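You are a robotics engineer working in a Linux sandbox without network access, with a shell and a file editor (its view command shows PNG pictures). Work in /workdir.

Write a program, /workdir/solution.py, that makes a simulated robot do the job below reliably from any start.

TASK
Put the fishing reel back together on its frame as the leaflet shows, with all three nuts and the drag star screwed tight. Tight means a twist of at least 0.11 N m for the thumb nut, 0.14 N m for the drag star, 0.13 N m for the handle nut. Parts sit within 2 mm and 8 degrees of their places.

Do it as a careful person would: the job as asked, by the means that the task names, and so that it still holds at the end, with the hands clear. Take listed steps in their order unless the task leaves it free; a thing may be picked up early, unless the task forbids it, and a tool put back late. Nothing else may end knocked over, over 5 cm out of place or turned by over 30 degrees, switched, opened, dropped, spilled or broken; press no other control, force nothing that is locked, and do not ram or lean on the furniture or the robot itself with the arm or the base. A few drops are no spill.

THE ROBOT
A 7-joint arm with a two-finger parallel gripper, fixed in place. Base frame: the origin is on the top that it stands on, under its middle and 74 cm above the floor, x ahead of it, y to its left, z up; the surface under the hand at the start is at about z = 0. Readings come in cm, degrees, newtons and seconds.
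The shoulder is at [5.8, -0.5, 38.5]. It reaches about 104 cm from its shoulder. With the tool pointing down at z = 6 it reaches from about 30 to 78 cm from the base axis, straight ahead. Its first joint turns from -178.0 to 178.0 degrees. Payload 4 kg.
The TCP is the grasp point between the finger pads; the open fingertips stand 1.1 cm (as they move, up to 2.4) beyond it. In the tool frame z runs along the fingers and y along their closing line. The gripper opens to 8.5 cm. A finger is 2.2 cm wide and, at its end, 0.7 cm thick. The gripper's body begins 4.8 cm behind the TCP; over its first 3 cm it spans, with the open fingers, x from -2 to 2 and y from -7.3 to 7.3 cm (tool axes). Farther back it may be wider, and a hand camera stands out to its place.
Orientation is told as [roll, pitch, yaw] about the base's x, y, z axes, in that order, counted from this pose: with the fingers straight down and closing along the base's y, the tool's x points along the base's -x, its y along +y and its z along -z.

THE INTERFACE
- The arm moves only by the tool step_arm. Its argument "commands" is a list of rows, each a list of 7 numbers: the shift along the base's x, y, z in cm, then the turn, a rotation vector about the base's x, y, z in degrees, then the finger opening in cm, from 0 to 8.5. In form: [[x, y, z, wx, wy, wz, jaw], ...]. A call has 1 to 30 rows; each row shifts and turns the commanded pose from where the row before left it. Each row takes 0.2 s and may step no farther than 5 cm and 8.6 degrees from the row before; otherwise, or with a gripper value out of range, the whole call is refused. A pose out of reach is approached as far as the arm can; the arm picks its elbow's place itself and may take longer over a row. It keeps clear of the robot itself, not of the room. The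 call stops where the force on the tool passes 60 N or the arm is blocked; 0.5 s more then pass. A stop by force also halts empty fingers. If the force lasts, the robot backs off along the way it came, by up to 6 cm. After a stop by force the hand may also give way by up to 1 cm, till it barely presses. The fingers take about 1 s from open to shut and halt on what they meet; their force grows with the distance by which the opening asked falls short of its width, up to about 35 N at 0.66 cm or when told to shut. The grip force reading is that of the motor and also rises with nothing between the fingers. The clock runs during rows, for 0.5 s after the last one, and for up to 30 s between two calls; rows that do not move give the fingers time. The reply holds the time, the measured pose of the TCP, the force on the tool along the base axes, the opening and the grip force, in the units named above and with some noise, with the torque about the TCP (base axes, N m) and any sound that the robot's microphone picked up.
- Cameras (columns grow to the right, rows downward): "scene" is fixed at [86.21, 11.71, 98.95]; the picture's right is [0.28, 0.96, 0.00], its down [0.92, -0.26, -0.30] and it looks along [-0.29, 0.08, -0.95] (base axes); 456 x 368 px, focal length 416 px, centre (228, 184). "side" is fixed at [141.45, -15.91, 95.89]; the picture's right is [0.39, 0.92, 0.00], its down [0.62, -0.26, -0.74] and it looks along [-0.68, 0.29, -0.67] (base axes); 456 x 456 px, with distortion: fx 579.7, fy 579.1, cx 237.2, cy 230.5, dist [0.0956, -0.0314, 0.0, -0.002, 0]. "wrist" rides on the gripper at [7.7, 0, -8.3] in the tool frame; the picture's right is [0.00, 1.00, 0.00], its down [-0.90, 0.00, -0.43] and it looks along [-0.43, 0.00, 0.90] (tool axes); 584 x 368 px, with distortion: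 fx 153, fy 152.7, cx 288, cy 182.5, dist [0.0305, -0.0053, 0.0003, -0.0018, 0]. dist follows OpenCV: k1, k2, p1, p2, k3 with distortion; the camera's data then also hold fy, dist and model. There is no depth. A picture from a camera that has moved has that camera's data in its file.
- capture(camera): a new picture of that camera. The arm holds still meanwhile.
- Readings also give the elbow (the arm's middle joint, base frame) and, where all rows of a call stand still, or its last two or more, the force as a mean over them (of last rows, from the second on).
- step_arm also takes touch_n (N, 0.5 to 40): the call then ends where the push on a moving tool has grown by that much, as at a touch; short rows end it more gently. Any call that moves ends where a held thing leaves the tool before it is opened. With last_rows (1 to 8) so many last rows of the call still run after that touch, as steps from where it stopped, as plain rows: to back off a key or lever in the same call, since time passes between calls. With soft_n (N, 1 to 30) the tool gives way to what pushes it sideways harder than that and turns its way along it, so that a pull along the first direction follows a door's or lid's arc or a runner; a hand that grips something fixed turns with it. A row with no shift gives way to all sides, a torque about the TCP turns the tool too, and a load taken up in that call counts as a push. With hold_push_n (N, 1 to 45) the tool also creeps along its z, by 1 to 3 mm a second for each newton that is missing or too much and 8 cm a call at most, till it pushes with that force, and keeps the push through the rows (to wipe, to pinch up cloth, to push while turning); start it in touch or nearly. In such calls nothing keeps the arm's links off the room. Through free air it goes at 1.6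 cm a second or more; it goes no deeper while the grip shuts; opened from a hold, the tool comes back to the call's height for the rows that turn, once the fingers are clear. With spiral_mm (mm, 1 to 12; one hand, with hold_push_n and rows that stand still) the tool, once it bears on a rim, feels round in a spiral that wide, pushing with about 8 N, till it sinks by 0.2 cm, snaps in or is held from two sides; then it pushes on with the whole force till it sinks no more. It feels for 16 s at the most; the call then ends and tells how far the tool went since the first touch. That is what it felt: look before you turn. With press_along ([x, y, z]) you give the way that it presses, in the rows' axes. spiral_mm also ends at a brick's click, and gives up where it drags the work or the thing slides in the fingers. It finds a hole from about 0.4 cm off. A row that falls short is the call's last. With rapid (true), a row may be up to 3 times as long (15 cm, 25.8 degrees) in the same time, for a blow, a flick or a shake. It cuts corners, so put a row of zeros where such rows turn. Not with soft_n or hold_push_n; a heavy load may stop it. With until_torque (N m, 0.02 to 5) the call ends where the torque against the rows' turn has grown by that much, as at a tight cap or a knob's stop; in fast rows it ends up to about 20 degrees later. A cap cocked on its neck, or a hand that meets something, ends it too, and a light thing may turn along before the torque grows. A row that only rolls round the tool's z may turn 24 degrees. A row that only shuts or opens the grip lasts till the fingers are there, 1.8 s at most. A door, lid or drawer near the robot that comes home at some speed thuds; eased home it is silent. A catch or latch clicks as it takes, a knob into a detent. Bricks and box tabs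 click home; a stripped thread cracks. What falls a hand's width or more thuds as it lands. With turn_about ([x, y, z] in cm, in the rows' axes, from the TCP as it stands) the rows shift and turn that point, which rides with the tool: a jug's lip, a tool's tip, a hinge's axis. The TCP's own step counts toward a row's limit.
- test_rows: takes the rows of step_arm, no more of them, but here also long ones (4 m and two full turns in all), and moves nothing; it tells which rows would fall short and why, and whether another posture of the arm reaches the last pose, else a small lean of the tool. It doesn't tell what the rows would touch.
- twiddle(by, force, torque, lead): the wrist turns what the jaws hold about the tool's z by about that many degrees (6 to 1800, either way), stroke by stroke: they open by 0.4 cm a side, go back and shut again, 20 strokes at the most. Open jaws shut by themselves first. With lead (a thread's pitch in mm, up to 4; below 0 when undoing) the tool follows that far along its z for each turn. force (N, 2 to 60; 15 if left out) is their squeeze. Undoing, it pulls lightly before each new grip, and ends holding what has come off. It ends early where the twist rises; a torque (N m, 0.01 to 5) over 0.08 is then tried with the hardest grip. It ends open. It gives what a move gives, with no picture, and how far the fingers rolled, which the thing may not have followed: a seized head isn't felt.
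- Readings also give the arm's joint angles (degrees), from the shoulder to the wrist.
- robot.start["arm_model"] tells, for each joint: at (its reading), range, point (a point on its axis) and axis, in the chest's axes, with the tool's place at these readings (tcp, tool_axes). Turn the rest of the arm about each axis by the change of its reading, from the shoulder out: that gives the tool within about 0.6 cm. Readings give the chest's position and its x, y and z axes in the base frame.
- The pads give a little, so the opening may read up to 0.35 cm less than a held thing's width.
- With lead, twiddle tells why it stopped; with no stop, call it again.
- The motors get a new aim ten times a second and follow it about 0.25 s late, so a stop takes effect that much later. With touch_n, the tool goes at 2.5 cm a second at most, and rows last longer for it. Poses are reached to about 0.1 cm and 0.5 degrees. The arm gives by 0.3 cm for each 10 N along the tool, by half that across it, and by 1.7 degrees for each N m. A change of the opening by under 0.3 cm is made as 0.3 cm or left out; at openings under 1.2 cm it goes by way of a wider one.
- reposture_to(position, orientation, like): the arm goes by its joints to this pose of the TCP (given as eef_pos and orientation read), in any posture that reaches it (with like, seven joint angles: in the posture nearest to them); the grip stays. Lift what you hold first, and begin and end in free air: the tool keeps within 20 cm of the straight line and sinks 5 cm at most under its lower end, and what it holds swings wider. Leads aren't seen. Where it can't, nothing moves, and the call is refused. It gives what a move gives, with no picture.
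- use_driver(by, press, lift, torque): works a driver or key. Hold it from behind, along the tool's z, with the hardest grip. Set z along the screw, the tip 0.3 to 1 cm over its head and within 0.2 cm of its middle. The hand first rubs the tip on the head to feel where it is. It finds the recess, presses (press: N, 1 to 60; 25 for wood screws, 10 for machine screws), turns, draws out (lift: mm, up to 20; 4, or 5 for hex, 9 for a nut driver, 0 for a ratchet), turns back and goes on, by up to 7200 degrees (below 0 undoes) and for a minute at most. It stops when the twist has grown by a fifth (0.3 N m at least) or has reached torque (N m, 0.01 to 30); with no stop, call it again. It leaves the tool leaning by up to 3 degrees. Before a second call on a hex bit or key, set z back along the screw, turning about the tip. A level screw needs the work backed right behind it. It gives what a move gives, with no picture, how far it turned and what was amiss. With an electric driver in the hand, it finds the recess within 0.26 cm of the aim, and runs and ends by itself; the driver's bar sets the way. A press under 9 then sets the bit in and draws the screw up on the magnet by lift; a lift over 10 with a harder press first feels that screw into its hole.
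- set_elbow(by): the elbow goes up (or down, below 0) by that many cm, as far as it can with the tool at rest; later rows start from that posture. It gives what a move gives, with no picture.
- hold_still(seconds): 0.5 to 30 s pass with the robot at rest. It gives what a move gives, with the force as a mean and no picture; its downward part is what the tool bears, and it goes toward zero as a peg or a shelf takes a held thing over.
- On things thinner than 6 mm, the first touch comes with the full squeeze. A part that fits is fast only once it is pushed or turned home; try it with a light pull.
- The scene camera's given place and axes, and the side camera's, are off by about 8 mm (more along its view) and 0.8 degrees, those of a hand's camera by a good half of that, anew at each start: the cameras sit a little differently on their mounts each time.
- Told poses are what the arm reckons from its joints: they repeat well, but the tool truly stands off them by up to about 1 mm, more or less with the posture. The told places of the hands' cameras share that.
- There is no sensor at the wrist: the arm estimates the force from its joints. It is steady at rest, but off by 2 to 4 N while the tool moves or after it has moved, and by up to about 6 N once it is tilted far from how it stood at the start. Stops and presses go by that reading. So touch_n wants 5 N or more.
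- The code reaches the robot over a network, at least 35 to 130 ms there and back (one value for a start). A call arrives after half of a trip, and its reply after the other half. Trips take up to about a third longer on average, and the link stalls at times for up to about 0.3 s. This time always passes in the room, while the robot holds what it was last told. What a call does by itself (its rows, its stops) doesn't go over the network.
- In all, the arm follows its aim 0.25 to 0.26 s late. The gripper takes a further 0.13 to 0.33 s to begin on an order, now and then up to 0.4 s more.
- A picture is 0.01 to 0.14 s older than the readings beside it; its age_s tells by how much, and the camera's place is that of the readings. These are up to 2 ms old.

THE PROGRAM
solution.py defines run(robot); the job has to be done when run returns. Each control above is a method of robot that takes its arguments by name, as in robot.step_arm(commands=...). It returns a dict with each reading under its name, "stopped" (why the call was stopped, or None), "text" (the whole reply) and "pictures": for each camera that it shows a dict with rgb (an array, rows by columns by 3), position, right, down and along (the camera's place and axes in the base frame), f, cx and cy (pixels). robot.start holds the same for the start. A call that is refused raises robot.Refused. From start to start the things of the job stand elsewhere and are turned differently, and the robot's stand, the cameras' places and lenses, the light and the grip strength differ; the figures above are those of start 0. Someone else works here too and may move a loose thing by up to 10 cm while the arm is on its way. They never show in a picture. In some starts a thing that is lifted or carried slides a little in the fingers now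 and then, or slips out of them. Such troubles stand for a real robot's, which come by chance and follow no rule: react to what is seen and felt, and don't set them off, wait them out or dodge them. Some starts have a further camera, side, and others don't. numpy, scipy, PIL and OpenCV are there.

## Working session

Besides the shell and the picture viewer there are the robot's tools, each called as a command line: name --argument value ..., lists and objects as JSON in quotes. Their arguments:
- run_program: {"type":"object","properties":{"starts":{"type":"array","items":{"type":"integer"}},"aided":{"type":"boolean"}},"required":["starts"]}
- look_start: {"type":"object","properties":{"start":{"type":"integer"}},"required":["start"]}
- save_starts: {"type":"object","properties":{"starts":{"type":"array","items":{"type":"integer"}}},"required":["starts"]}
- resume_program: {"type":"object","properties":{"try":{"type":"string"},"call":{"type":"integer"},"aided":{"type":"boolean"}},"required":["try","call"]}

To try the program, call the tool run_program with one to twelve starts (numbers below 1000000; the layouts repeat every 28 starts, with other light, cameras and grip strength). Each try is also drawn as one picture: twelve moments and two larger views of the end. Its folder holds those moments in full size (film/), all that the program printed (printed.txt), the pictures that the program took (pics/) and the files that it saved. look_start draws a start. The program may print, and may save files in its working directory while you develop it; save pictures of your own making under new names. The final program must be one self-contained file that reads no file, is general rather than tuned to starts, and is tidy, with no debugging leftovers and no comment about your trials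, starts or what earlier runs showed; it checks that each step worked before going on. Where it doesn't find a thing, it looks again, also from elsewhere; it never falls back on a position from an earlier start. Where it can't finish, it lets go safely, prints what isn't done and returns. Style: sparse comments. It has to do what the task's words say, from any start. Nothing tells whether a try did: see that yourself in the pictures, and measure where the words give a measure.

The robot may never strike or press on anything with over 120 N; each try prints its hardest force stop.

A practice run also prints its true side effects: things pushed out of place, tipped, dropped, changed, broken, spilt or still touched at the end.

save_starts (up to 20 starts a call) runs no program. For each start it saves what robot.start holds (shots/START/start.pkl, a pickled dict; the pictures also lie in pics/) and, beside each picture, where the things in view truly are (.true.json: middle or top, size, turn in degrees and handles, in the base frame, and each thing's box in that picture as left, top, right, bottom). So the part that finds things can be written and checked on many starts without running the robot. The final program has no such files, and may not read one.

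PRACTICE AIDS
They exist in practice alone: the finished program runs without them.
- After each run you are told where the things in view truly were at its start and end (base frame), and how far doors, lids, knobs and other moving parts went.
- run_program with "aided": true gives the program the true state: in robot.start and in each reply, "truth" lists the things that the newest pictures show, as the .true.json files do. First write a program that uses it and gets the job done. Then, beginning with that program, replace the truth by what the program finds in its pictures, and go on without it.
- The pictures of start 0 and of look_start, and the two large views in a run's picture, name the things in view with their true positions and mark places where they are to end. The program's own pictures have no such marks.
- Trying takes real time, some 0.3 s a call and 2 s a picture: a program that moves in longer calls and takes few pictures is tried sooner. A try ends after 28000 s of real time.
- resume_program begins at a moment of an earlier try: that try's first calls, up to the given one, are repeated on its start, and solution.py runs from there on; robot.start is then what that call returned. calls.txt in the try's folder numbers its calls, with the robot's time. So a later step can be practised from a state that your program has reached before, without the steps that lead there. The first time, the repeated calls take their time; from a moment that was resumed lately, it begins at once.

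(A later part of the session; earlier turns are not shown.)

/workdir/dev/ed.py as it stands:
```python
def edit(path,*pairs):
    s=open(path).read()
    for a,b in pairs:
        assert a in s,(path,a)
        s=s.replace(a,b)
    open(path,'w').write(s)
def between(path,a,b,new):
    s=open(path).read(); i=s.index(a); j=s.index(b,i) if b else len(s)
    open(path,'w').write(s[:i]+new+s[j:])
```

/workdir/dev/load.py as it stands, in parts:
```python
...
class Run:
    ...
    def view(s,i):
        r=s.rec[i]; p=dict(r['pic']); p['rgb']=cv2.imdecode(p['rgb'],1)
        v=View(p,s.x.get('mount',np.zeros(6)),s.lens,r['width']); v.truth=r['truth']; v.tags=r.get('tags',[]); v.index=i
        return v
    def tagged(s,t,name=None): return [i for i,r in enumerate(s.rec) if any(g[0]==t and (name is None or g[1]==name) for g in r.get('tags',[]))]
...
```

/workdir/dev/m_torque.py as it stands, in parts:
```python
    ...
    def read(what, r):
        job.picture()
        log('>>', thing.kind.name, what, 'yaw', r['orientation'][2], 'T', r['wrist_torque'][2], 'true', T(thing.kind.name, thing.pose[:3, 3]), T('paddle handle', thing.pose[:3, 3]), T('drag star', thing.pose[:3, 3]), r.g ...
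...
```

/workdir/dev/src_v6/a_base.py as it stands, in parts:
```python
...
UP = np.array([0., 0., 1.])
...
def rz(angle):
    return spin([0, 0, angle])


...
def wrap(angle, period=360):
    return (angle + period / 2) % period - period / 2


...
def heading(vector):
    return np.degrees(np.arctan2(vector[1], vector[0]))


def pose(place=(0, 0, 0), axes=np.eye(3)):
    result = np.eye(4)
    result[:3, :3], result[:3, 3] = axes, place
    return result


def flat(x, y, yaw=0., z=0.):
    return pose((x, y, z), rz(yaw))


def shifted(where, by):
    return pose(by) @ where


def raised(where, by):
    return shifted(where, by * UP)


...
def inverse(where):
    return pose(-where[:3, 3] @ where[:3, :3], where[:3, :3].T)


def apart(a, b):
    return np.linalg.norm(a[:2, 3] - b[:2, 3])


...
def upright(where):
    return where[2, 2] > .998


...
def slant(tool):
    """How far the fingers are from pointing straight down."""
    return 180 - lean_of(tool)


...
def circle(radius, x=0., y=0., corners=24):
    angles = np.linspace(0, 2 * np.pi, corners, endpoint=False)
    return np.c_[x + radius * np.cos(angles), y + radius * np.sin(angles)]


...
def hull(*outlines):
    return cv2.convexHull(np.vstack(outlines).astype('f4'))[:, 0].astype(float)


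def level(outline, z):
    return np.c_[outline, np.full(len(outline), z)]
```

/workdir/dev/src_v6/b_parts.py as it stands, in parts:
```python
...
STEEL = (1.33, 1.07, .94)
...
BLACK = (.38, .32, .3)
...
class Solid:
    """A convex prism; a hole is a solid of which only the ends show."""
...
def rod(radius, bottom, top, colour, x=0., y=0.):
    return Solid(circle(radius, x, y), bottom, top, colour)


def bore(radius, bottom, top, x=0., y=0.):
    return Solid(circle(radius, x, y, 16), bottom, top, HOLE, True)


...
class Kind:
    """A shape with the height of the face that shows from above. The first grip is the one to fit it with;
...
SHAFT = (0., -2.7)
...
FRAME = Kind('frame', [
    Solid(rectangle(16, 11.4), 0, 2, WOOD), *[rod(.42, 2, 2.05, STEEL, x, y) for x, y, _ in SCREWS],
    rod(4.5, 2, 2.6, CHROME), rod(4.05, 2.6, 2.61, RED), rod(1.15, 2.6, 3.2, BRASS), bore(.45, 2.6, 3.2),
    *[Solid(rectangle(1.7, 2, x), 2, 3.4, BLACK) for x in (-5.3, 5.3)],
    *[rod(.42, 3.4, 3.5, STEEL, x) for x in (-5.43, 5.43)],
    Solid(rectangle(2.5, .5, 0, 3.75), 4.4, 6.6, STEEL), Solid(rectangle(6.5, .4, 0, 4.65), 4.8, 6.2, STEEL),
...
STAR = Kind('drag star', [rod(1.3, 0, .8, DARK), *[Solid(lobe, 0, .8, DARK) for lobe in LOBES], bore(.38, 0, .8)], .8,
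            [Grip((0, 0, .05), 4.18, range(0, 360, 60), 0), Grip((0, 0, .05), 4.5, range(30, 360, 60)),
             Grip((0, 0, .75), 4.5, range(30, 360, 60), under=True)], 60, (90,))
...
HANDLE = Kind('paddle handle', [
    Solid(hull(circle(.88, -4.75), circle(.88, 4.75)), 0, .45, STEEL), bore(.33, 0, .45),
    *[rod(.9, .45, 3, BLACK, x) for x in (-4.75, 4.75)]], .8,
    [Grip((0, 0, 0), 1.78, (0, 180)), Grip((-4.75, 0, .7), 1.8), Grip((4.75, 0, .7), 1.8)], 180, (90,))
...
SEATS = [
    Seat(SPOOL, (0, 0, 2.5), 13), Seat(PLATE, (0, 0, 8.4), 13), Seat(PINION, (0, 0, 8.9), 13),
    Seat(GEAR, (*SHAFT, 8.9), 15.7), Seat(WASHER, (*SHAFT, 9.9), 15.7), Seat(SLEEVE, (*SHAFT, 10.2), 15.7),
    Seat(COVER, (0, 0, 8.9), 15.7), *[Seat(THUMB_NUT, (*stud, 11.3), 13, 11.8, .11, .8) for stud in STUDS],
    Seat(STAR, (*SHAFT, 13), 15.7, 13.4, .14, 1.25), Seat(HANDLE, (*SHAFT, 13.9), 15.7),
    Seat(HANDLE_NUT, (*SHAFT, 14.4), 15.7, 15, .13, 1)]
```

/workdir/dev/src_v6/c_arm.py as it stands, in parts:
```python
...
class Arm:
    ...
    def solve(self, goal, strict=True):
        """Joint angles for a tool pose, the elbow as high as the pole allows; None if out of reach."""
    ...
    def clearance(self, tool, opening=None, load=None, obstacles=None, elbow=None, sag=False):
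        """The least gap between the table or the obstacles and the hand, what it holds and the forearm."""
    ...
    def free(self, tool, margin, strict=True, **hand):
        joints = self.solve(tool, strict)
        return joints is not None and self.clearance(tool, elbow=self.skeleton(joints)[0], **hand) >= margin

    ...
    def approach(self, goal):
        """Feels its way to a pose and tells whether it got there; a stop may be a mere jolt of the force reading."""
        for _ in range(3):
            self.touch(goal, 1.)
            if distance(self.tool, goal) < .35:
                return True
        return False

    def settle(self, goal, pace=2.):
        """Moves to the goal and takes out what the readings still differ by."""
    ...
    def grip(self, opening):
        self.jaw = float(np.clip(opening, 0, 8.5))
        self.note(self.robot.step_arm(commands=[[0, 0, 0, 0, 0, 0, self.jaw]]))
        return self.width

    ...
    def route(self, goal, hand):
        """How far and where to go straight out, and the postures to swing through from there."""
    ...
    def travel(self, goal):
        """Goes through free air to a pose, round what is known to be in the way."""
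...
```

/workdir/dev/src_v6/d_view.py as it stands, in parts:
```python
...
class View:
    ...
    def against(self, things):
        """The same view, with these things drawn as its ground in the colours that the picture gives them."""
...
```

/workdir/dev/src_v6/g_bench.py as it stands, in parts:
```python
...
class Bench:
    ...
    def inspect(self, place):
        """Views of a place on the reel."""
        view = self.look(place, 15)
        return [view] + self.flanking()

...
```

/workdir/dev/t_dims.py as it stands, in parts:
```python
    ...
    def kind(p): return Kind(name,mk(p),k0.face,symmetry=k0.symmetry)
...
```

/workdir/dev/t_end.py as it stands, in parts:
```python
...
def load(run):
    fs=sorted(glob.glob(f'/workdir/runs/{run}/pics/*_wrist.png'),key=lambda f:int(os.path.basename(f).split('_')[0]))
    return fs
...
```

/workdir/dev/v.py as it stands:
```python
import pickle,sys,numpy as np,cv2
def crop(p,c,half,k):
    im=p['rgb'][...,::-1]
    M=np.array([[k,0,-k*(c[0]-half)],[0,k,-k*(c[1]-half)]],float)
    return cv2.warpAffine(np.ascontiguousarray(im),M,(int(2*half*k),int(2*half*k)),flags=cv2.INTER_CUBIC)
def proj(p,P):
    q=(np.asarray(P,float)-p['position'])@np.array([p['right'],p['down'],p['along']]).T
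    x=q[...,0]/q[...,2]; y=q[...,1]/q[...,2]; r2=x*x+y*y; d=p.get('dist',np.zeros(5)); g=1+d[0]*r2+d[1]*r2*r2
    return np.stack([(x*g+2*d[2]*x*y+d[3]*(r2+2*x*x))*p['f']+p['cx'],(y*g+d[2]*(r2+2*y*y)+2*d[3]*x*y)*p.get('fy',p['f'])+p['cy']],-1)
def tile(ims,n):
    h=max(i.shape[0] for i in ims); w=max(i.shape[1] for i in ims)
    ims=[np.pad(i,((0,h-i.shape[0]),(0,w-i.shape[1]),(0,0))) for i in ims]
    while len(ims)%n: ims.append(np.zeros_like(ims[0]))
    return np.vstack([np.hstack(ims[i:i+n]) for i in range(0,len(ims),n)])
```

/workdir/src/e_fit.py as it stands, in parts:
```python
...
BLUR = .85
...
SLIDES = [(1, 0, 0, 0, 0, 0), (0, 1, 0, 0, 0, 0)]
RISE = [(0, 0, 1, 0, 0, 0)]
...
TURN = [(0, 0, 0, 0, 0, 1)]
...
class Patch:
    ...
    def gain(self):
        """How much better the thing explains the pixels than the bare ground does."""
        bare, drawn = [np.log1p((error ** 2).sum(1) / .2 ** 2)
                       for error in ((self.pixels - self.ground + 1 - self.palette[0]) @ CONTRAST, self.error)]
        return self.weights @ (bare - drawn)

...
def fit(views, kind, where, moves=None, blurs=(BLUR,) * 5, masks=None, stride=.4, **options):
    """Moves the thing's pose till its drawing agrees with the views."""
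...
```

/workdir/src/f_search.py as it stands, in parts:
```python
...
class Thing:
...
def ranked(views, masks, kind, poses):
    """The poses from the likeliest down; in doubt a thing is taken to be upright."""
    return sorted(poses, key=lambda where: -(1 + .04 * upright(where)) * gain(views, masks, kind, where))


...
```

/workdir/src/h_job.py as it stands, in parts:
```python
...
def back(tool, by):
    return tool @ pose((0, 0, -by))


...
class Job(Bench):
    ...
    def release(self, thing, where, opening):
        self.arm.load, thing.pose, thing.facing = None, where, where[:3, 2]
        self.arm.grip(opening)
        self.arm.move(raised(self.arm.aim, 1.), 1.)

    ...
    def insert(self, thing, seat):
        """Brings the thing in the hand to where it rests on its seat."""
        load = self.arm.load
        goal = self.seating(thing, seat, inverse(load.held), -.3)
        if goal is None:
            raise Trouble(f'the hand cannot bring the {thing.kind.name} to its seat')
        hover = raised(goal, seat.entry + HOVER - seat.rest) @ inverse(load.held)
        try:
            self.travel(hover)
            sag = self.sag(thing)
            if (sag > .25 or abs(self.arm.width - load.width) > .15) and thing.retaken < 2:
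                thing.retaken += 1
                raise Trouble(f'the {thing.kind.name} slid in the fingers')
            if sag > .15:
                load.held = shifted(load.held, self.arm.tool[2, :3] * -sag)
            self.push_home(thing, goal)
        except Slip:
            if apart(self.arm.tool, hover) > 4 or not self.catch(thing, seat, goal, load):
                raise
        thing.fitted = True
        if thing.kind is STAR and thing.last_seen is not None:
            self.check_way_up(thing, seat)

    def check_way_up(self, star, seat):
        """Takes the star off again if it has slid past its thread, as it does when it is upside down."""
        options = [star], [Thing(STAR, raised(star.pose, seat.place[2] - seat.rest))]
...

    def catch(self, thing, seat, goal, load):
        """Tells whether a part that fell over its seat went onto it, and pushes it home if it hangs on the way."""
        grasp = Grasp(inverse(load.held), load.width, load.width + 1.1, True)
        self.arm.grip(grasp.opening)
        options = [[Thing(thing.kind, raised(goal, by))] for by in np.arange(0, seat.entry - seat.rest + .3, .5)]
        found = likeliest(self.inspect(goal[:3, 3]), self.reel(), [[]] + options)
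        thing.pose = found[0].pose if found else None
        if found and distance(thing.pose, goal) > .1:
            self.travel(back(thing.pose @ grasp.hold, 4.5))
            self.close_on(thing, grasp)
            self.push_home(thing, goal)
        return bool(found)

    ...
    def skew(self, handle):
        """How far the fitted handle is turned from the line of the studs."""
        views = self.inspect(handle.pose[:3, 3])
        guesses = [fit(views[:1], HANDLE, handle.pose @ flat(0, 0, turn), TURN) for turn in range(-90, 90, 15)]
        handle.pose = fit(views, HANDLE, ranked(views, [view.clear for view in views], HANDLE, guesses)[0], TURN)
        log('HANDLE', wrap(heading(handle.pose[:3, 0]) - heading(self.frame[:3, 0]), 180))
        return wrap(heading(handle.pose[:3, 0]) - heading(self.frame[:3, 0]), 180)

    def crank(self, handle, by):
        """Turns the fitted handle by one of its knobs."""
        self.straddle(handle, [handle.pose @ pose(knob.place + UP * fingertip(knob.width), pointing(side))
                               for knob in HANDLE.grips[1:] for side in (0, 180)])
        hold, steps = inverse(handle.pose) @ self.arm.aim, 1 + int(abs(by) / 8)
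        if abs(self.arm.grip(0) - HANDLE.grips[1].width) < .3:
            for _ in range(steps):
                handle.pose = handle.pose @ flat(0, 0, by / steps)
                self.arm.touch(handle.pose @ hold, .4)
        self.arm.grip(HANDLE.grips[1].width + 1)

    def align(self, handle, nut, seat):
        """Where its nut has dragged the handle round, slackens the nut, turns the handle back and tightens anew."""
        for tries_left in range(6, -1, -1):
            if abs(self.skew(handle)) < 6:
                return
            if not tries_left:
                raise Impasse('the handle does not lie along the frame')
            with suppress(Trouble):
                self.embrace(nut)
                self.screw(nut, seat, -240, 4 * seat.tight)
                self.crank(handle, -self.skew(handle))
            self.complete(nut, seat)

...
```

View /workdir/pics/m.png

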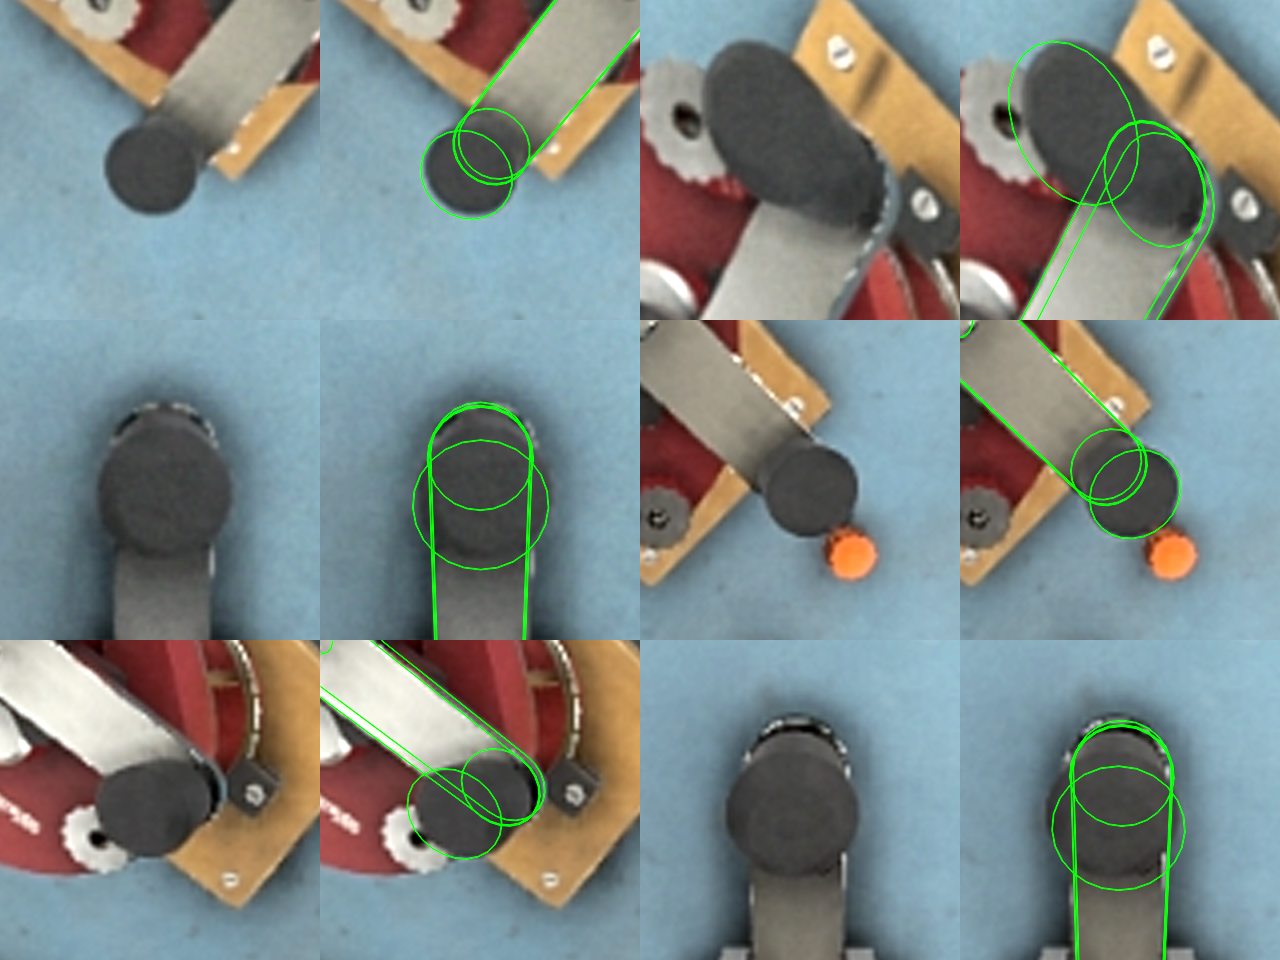

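```bash
cd /workdir; export OMP_NUM_THREADS=1; cat > dev/t_hfit.py <<'EOF'
exec(open('/workdir/dev/load.py').read())
def log(*a): pass
def make(p):
    r1,z1,r2,z2,r3,top,kx,bw,bx,bt=p
    return Kind('h',[Solid(hull(circle(bw,-bx),circle(bw,bx)),0,bt,STEEL),bore(.38,0,bt),*[rod(r,a,b,BLACK,x) for x in (-kx,kx) for r,a,b in ((r1,bt,z1),(r2,z1,z2),(r3,z2,top))]],.8,symmetry=180)
groups=[]
for run in [f'029_start{i}' for i in (203,204,206,207,196,199)]:
    R=Run(run); fr=R.x['frame']
    i=R.tagged('pre','paddle handle')[-1]; j=max(k for k in R.tagged('look','paddle handle') if k<i)
    w=[g for g in R.view(i).tags if g[0]=='pre'][0][2]
    groups.append([[R.view(j),R.view(i)],w,SLIDES+TURN])
    v=R.view(i+1); groups.append([[v],w,SLIDES+TURN])
    things=[Thing(FRAME,fr)]+[Thing(s.kind,fr@pose(s.place)) for s in SEATS[:10]]
    groups.append([[R.view(k).against(things) for k in R.tagged('probe','10')],fr@pose((*SHAFT,13.85)),SLIDES+TURN])
p=np.array([.7,1.2,.92,2.7,.65,3.1,4.75,.88,4.75,.45])
def total(p):
    k=make(p); return sum(gain(vs,[None]*len(vs),k,w) for vs,w,_ in groups)
for step in (.12,.08,.05,.03):
    k=make(p)
    for g in groups: g[1]=fit(g[0],k,g[1],g[2],(1.2,1,BLUR,BLUR))
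    best=total(p)
    for a in range(len(p)):
        for s in (1,-1):
            moved=False
            while True:
                q=p.copy(); q[a]+=s*step*(2 if a in(1,3) else .5 if a in (2,6,7) else 1); t=total(q)
                if t<=best: break
                best,p,moved=t,q,True
            if moved: break
    print(step,p,round(best),flush=True)
print('old',sum(gain(vs,[None]*len(vs),HANDLE,fit(vs,HANDLE,w,m)) for vs,w,m in groups))
for a,b in zip(groups[::3],groups[1::3]): print((inverse(a[1])@b[1])[:3,3].round(2),(inverse(fit(a[0],HANDLE,a[1]))@a[1])[:3,3].round(2))
EOF
time python dev/t_hfit.py
```

```text
0.12 [0.94 0.   0.98 2.7  0.77 3.1  4.81 0.94 4.75 0.45] 127534
0.08 [1.02 0.16 0.98 2.7  0.69 3.1  4.81 0.94 4.51 0.53] 127128
0.05 [0.97  0.16  0.98  2.8   0.44  2.85  4.785 0.915 4.46  0.53 ] 127213
0.03 [1.    0.16  0.965 2.86  0.44  2.91  4.785 0.915 4.43  0.5  ] 127441
old 125836.96050199446
[-0.67 -0.11  0.  ] [-0.03  0.01  0.  ]
[-0.53  0.05  0.  ] [-0.04 -0.    0.  ]
[-0.13  0.    0.  ] [-0.05 -0.    0.  ]
[-0.1   0.05  0.  ] [-0.03 -0.    0.  ]
[-0.51  0.02  0.  ] [-0.03  0.    0.  ]
[-0.1  -0.04  0.  ] [-0.03  0.01  0.  ]
real	0m54.605s
user	0m54.272s
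sys	0m0.320s
```

```bash
cd /workdir; grep -B14 -A8 'TROUBLE the grip missed' runs/029_start196/log.txt | sed -E 's/ r[0-9]+\]/]/; s/ q \[.*\] ?//' | cut -c1-200; echo; grep -B24 -A3 'TROUBLE the bridge plate did' runs/029_start199/log.txt | sed -E 's/ r[0-9]+\]/]/' | cut -c1-260
```

```text
[330s #159 p39] confirm drag sleeve [51.43 15.21  0.  ] moved 0.061 up 1.0 score 0.783 1 
[330s #159 p39] confirm handle nut [57.94 14.44  0.  ] moved 0.042 up 1.0 score 0.616 1 
[330s #159 p39] grasp drag sleeve direct True tilt 0.0 0.0 opening 2.39 of 16 r 47.897
[333s #160 p39]    . step 1  p [44.16, 12.71, 9.97] o [-0.1, 0.1, -161.4] F [1.2, 0.8, 0.3] w 2.4 g 0.1
[334s #161 p39]    . repo 0  p [51.42, 15.22, 7.63] o [0.0, -0.1, -165.0] F [-0.1, 0.1, 1.1] w 2.36 g 0.2
[334s #162 p40] confirm drag sleeve [51.44 15.19  0.  ] moved 0.015 up 1.0 score 0.801 2 
[335s #163 p40]    . step 1  p [51.43, 15.23, 7.17] o [0.0, -0.1, -165.0] F [-1.2, 0.6, 0.6] w 2.36 g 0.0
[336s #164 p40]    . step 1  p [51.45, 15.24, 7.18] o [0.0, 0.0, -165.0] F [-0.9, 0.0, 0.3] w 2.36 g 0.0
[337s #165 p40]    . step 1  p [51.45, 15.07, 7.13] o [0.0, 0.0, -165.0] F [-0.4, -0.3, 0.7] w 2.36 g 0.1
[338s #166 p40]    . step 1  p [51.43, 15.25, 7.13] o [0.0, 0.0, -164.9] F [-0.1, -0.2, -0.2] w 2.36 g 0.1
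[340s #167 p40]    . step 4 {'touch_n': 8.0} p [51.44, 15.21, 3.11] o [0.0, 0.0, -165.0] F [0.0, 0.1, 1.6] w 2.36 g 0.1
[341s #168 p40]    . step 1  p [51.43, 15.22, 3.11] o [0.0, 0.0, -165.0] F [0.0, 0.0, 1.5] w 0.0 g 27.7
[342s #169 p40]    . step 1  p [51.43, 15.23, 3.1] o [0.0, 0.0, -165.0] F [0.0, 0.1, 1.6] w 2.4 g 0.1
[344s #170 p40]    . step 4  p [51.4, 15.27, 7.12] o [0.0, 0.0, -164.9] F [0.1, 0.4, -0.7] w 2.4 g 0.1
[344s #170 p40] TROUBLE the grip missed the drag sleeve
[345s #171 p40]    . repo 0  p [44.08, 12.76, 10.0] o [0.1, 0.1, -161.5] F [-0.3, 0.2, 0.0] w 2.4 g 0.0
[347s #173 p41]    . repo 0  p [46.99, 4.19, 10.02] o [-0.1, 0.0, -161.5] F [-0.2, 0.4, 0.1] w 2.4 g 0.0
[347s #174 p42] confirm drag sleeve [51.59 14.66  1.44] moved 0.561 up -0.292 score 0.132 2 (0, 107)
[347s #174 p42] SEEK drag sleeve [51.44 15.19  0.  ] 27
[349s #175 p42]    . step 1  p [46.93, 4.23, 13.0] o [0.1, 0.1, -161.5] F [-1.0, 0.3, 1.3] w 2.4 g 0.0
[354s #176 p42]    . repo 0  p [51.7, 14.54, 18.65] o [0.1, 0.1, -71.6] F [-0.1, -0.1, -0.3] w 2.4 g 0.0
[359s #178 p43]    . repo 0  p [50.8, 14.99, 18.69] o [-0.2, 0.0, -161.2] F [-0.6, 0.3, 0.3] w 2.4 g 0.1
[365s #180 p44]    . repo 0  p [51.21, 15.85, 18.67] o [-0.2, 0.1, 108.6] F [0.1, 0.3, 0.5] w 2.4 g 0.0

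[229s #79 p27]    . step 1  p [75.48, 18.42, 8.49] o [-0.1, 15.1, -165.2] F [0.0, 0.7, -1.0] w 1.88 g 0.1 q [14, 65, -1, 60, 1, 40, -1] ['mean force: [0.13, 0.52, -1.27]']
[232s #80 p27]    . repo 0  p [80.71, 19.31, 11.02] o [0.1, 16.0, -129.5] F [-1.0, 1.2, -1.9] w 1.88 g 0.1 q [10, 74, -1, 34, -11, 61, 44] 
[233s #81 p27]    . step 1  p [81.45, 20.02, 8.51] o [0.3, 16.3, -129.5] F [-0.2, 1.2, 0.0] w 1.88 g 0.1 q [11, 78, -1, 30, -11, 60, 44] 
[233s #82 p28] confirm bridge plate [84.83 20.6   0.  ] moved 0.027 up 1.0 score 0.793 2 
[234s #83 p28]    . step 1  p [81.39, 20.09, 7.74] o [0.1, 16.0, -129.5] F [-1.9, 0.8, -1.5] w 1.88 g 0.0 q [11, 78, -1, 29, -11, 60, 44] 
[235s #84 p28]    . step 1  p [81.29, 20.07, 7.65] o [0.1, 16.1, -130.0] F [-1.5, 1.0, -2.4] w 1.88 g 0.1 q [11, 78, -1, 30, -11, 60, 44] 
[236s #85 p28]    . step 1  p [81.33, 20.08, 7.68] o [-0.2, 15.7, -129.6] F [-0.4, 1.0, -2.0] w 1.88 g 0.1 q [11, 79, -1, 28, -11, 62, 44] 
[237s #86 p28]    . step 1  p [81.33, 20.08, 7.76] o [0.1, 16.0, -129.5] F [-0.4, 1.1, -2.1] w 1.88 g 0.1 q [11, 78, -1, 30, -11, 60, 44] 
[239s #87 p28]    . step 4 {'touch_n': 8.0} p [81.99, 20.91, 3.82] o [0.1, 16.0, -129.5] F [-0.6, 0.9, -2.7] w 1.88 g 0.0 q [11, 84, -1, 22, -11, 61, 43] 
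[240s #88 p28]    . step 1  p [82.01, 20.83, 3.89] o [0.1, 16.0, -130.0] F [-0.8, 0.6, -2.1] w 0.8 g 41.6 q [11, 84, -1, 23, -11, 61, 43] ['mean force: [-0.4, 0.71, -2.37]']
[240s #89 p29] gripped bridge plate 0.8 0.084
[242s #90 p29]    . step 3  p [82.1, 20.87, 5.07] o [0.0, 16.0, -130.0] F [-1.0, 1.8, -4.9] w 0.8 g 42.3 q [11, 83, 0, 23, -11, 62, 43] 
[244s #91 p29]    . step 3  p [82.05, 20.88, 14.12] o [0.1, 16.0, -130.0] F [0.2, 1.4, -3.0] w 0.8 g 41.7 q [11, 76, -1, 22, -10, 69, 41] 
[252s #92 p29]    . repo 0  p [44.71, 38.96, 27.06] o [-0.1, 16.1, 150.1] F [1.2, 1.1, -2.8] w 0.8 g 41.7 q [55, 38, 2, 81, 17, 61, -92] 
[256s #93 p29]    . step 3 {'touch_n': 8.0} p [44.72, 38.93, 18.02] o [0.0, 16.1, 150.1] F [0.6, 0.6, -0.8] w 0.8 g 42.1 q [56, 45, 3, 86, 18, 49, -96] 
[256s #94 p30] slide bridge plate 0.195 -0.046 0.0
[258s #95 p30]    . step 1  p [44.72, 38.95, 18.07] o [0.0, 16.1, 150.1] F [0.6, 0.7, -0.8] w 0.8 g 42.4 q [56, 45, 3, 86, 18, 49, -96] ['mean force: [0.48, 0.62, -0.75]']
[258s #96 p30]    . step 1  p [44.71, 38.95, 18.06] o [0.0, 16.1, 150.1] F [0.4, 0.6, -0.6] w 0.8 g 41.8 q [56, 45, 3, 86, 18, 49, -96] 
[260s #97 p30]    . step 16 {'touch_n': 8.0} p [44.69, 38.99, 16.39] o [0.1, 16.4, 150.1] F [-1.1, 0.7, -2.0] w 0.8 g 41.9 q [56, 46, 4, 87, 19, 47, -96] ["stopped in row 7: the force on the tool changed by as much as was asked; the commanded pose now lies on 
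[260s #97 p30] foot bridge plate 4.112
[266s #98 p30]    . step 3 {'hold_push_n': 10, 'spiral_mm': 4, 'press_along': [0, 0, -1]} p [45.0, 39.24, 14.35] o [8.3, 14.4, 152.6] F [0.7, 0.3, 1.3] w 0.8 g 41.3 q [55, 53, 2, 76, 16, 58, -91] ['mean force: [-0.36, 1.2, 5.46]', 'the tool went since the firs
[267s #99 p30]    . step 7 {'touch_n': 8.0} p [45.01, 39.25, 14.33] o [8.5, 14.3, 152.6] F [0.2, -1.0, 0.4] w 0.8 g 42.3 q [55, 53, 2, 76, 16, 58, -91] ["stopped in row 3: the force on the tool changed by as much as was asked; the commanded pose now lies on th
[267s #99 p30] SPIRAL bridge plate 2.363 0.424
[269s #100 p30]    . step 4  p [44.98, 39.22, 18.1] o [8.4, 14.3, 152.6] F [0.4, 0.4, -2.0] w 0.8 g 41.4 q [55, 50, 2, 75, 16, 62, -90] 
[269s #100 p30] TROUBLE the bridge plate did not go on
[271s #101 p30]    . step 3  p [38.89, 49.2, 20.91] o [8.5, 14.4, 152.5] F [-1.2, -0.7, -1.5] w 0.8 g 42.0 q [64, 55, 2, 58, 13, 77, -96] 
[275s #102 p30]    . repo 0  p [20.68, 38.57, 12.01] o [0.4, 15.9, 149.9] F [-0.4, 0.8, -2.0] w 0.8 g 41.1 q [77, 43, -4, 108, 29, 38, -135] 
[275s #102 p30] STAGE bridge plate [20.97 36.15  0.  ] 1.0
```

```bash
cd /workdir; diff -rq src dev/src_v6; grep -n 'def exits' -A14 src/c_arm.py; grep -n 'moves = moves or' src/e_fit.py; grep -n 'def skew\|def centre\|def gauge\|SHAFT =' src/*.py; ls runs | tail -3
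```

```text
Files src/e_fit.py and dev/src_v6/e_fit.py differ
Files src/f_search.py and dev/src_v6/f_search.py differ
Files src/h_job.py and dev/src_v6/h_job.py differ
216:    def exits(self, tool, joints, hand):
217-        """Poses above or behind this one that it reaches unhindered in a straight line, with their joint angles."""
218-        found, margin = [(0, tool, joints)], min(self.clearance(tool, **hand) - .3, .5)
219-        ways = [UP] if slant(tool) < 8 else [UP, -tool[:3, 2], rz(heading(-tool[:3, 2])) @ (.97, 0, .24)]
220-        for way in ways:
221-            for length in range(1, 33):
222-                spot = shifted(tool, way * length)
223-                if not self.free(spot, margin, strict=False, **hand):
224-                    break
225-                if length % 3 == 0:
226-                    found.append((length, spot, joints + wrap(self.solve(spot, False) - joints)))
227-        return [f for f in found if self.clearance(f[1], sag=True, **hand) >= 1.5]
228-
229-    def route(self, goal, hand):
230-        """How far and where to go straight out, and the postures to swing through from there."""
95:    moves = moves or SLIDES + TURN * bool(kind.symmetry or not upright(where))
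src/b_parts.py:102:    def centre(self, where):
src/b_parts.py:128:SHAFT = (0., -2.7)
src/f_search.py:258:def centred(kind, axes, place):
src/h_job.py:386:    def skew(self, handle):
029_start204
029_start206
029_start207
```

```bash
cd /workdir; export OMP_NUM_THREADS=1; cat > /tmp/e2.py <<'EOF'
import sys; sys.path.insert(0,'dev')
from ed import *
edit('src/b_parts.py',("SHAFT = (0., -2.7)","SHAFT = (0., -2.73)"))
edit('src/e_fit.py',("bool(kind.symmetry or not upright(where))","bool(kind.symmetry or abs(where[2, 2]) < .998)"))
between('src/c_arm.py','    def exits(','    def route(','''    def ray(self, tool, way, margin, hand):
        """Every third centimetre of the straight line along which the tool goes that way unhindered."""
        spots = ((length, shifted(tool, way * length)) for length in range(1, 33))
        return list(itertools.takewhile(lambda pair: self.free(pair[1], margin, strict=False, **hand), spots))[2::3]

    def exits(self, tool, joints, hand):
        """Poses in free air straight above or behind this one, or else beside it, with their joint angles."""
        margin = min(self.clearance(tool, **hand) - .3, .5)
        usual = [UP] if slant(tool) < 8 else [UP, -tool[:3, 2], rz(heading(-tool[:3, 2])) @ (.97, 0, .24)]
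        for ways, least in ((usual, margin), (level(circle(.9, corners=8), .44), max(margin, .1))):
            spots = [(0, tool)] + [pair for way in ways for pair in self.ray(tool, way, least, hand)]
            found = [(length, spot, joints + wrap(self.solve(spot, False) - joints) if length else joints)
                     for length, spot in spots if self.clearance(spot, sag=True, **hand) >= 1.5]
            if found:
                break
        return found

''')
edit('src/h_job.py',
("""        if thing.kind is STAR and thing.last_seen is not None:
            self.check_way_up(thing, seat)
""","""        if thing.kind is STAR and thing.last_seen is not None:
            self.check_way_up(thing, seat)
        if thing.kind is HANDLE:
            self.true_up(thing, goal, load)
"""),
("""    def catch(self""",'''    def gauge(self, handle):
        """Measures the fitted handle's pose, and tells how far it is turned from the line of the studs."""
        views = self.inspect(handle.pose[:3, 3])
        guesses = [fit(views[:1], HANDLE, handle.pose @ flat(0, 0, turn), TURN) for turn in range(-90, 90, 15)]
        guess = ranked(views, [view.clear for view in views], HANDLE, guesses)[0]
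        seen = fit(views, HANDLE, guess, SLIDES + RISE + TURN)
        handle.pose = raised(seen, handle.pose[2, 3] - seen[2, 3])
        log('HANDLE', (inverse(self.frame) @ seen)[:3, 3] - (*SHAFT, 13.9), wrap(heading(handle.pose[:3, 0]) - heading(self.frame[:3, 0]), 180), len(views))
        return wrap(heading(handle.pose[:3, 0]) - heading(self.frame[:3, 0]), 180)

    def true_up(self, handle, goal, load):
        """Shifts the handle within its play on the shaft to the middle of its place, before its nut holds it."""
        tool = raised(goal, .1) @ inverse(load.held)
        for _ in range(2):
            if abs(self.gauge(handle)) > 15 or apart(handle.pose, goal) < .08:
                return
            self.travel(back(tool, 4.5))
            self.arm.settle(back(tool, 4))
            if self.arm.approach(tool) and abs(self.arm.grip(0) - load.width) < .3:
                tool = shifted(tool, np.clip((goal - handle.pose)[:3, 3], -.2, .2))
                self.arm.settle(tool)
            self.release(handle, goal, load.width + .85)

    def catch(self'''),
("if abs(self.skew(handle)) < 6:","if abs(self.gauge(handle)) < 6:"),
("self.crank(handle, -self.skew(handle))","self.crank(handle, -self.gauge(handle))"),
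)
between('src/h_job.py','    def skew(','    def crank(','')
EOF
python /tmp/e2.py; dev/build.sh m_main.py; sed -i '/^for z in range(0,14)/,$d' dev/t_sd.py; time python dev/t_sd.py | tail -12
```

```text
5.51 120 60 low 0.49 0.02 True
9
5.91 128 52 low 1.75 0.03 True
9
12.24 135 45 low 0.57 -0.05 True
9
12.26 135 45 low 2.15 0.03 True
9
12.59 142 38 low 2.2 -0.03 True
9
12.61 142 38 low 2.52 0.04 True
6
real	0m16.152s
user	0m15.023s
sys	0m0.504s
```

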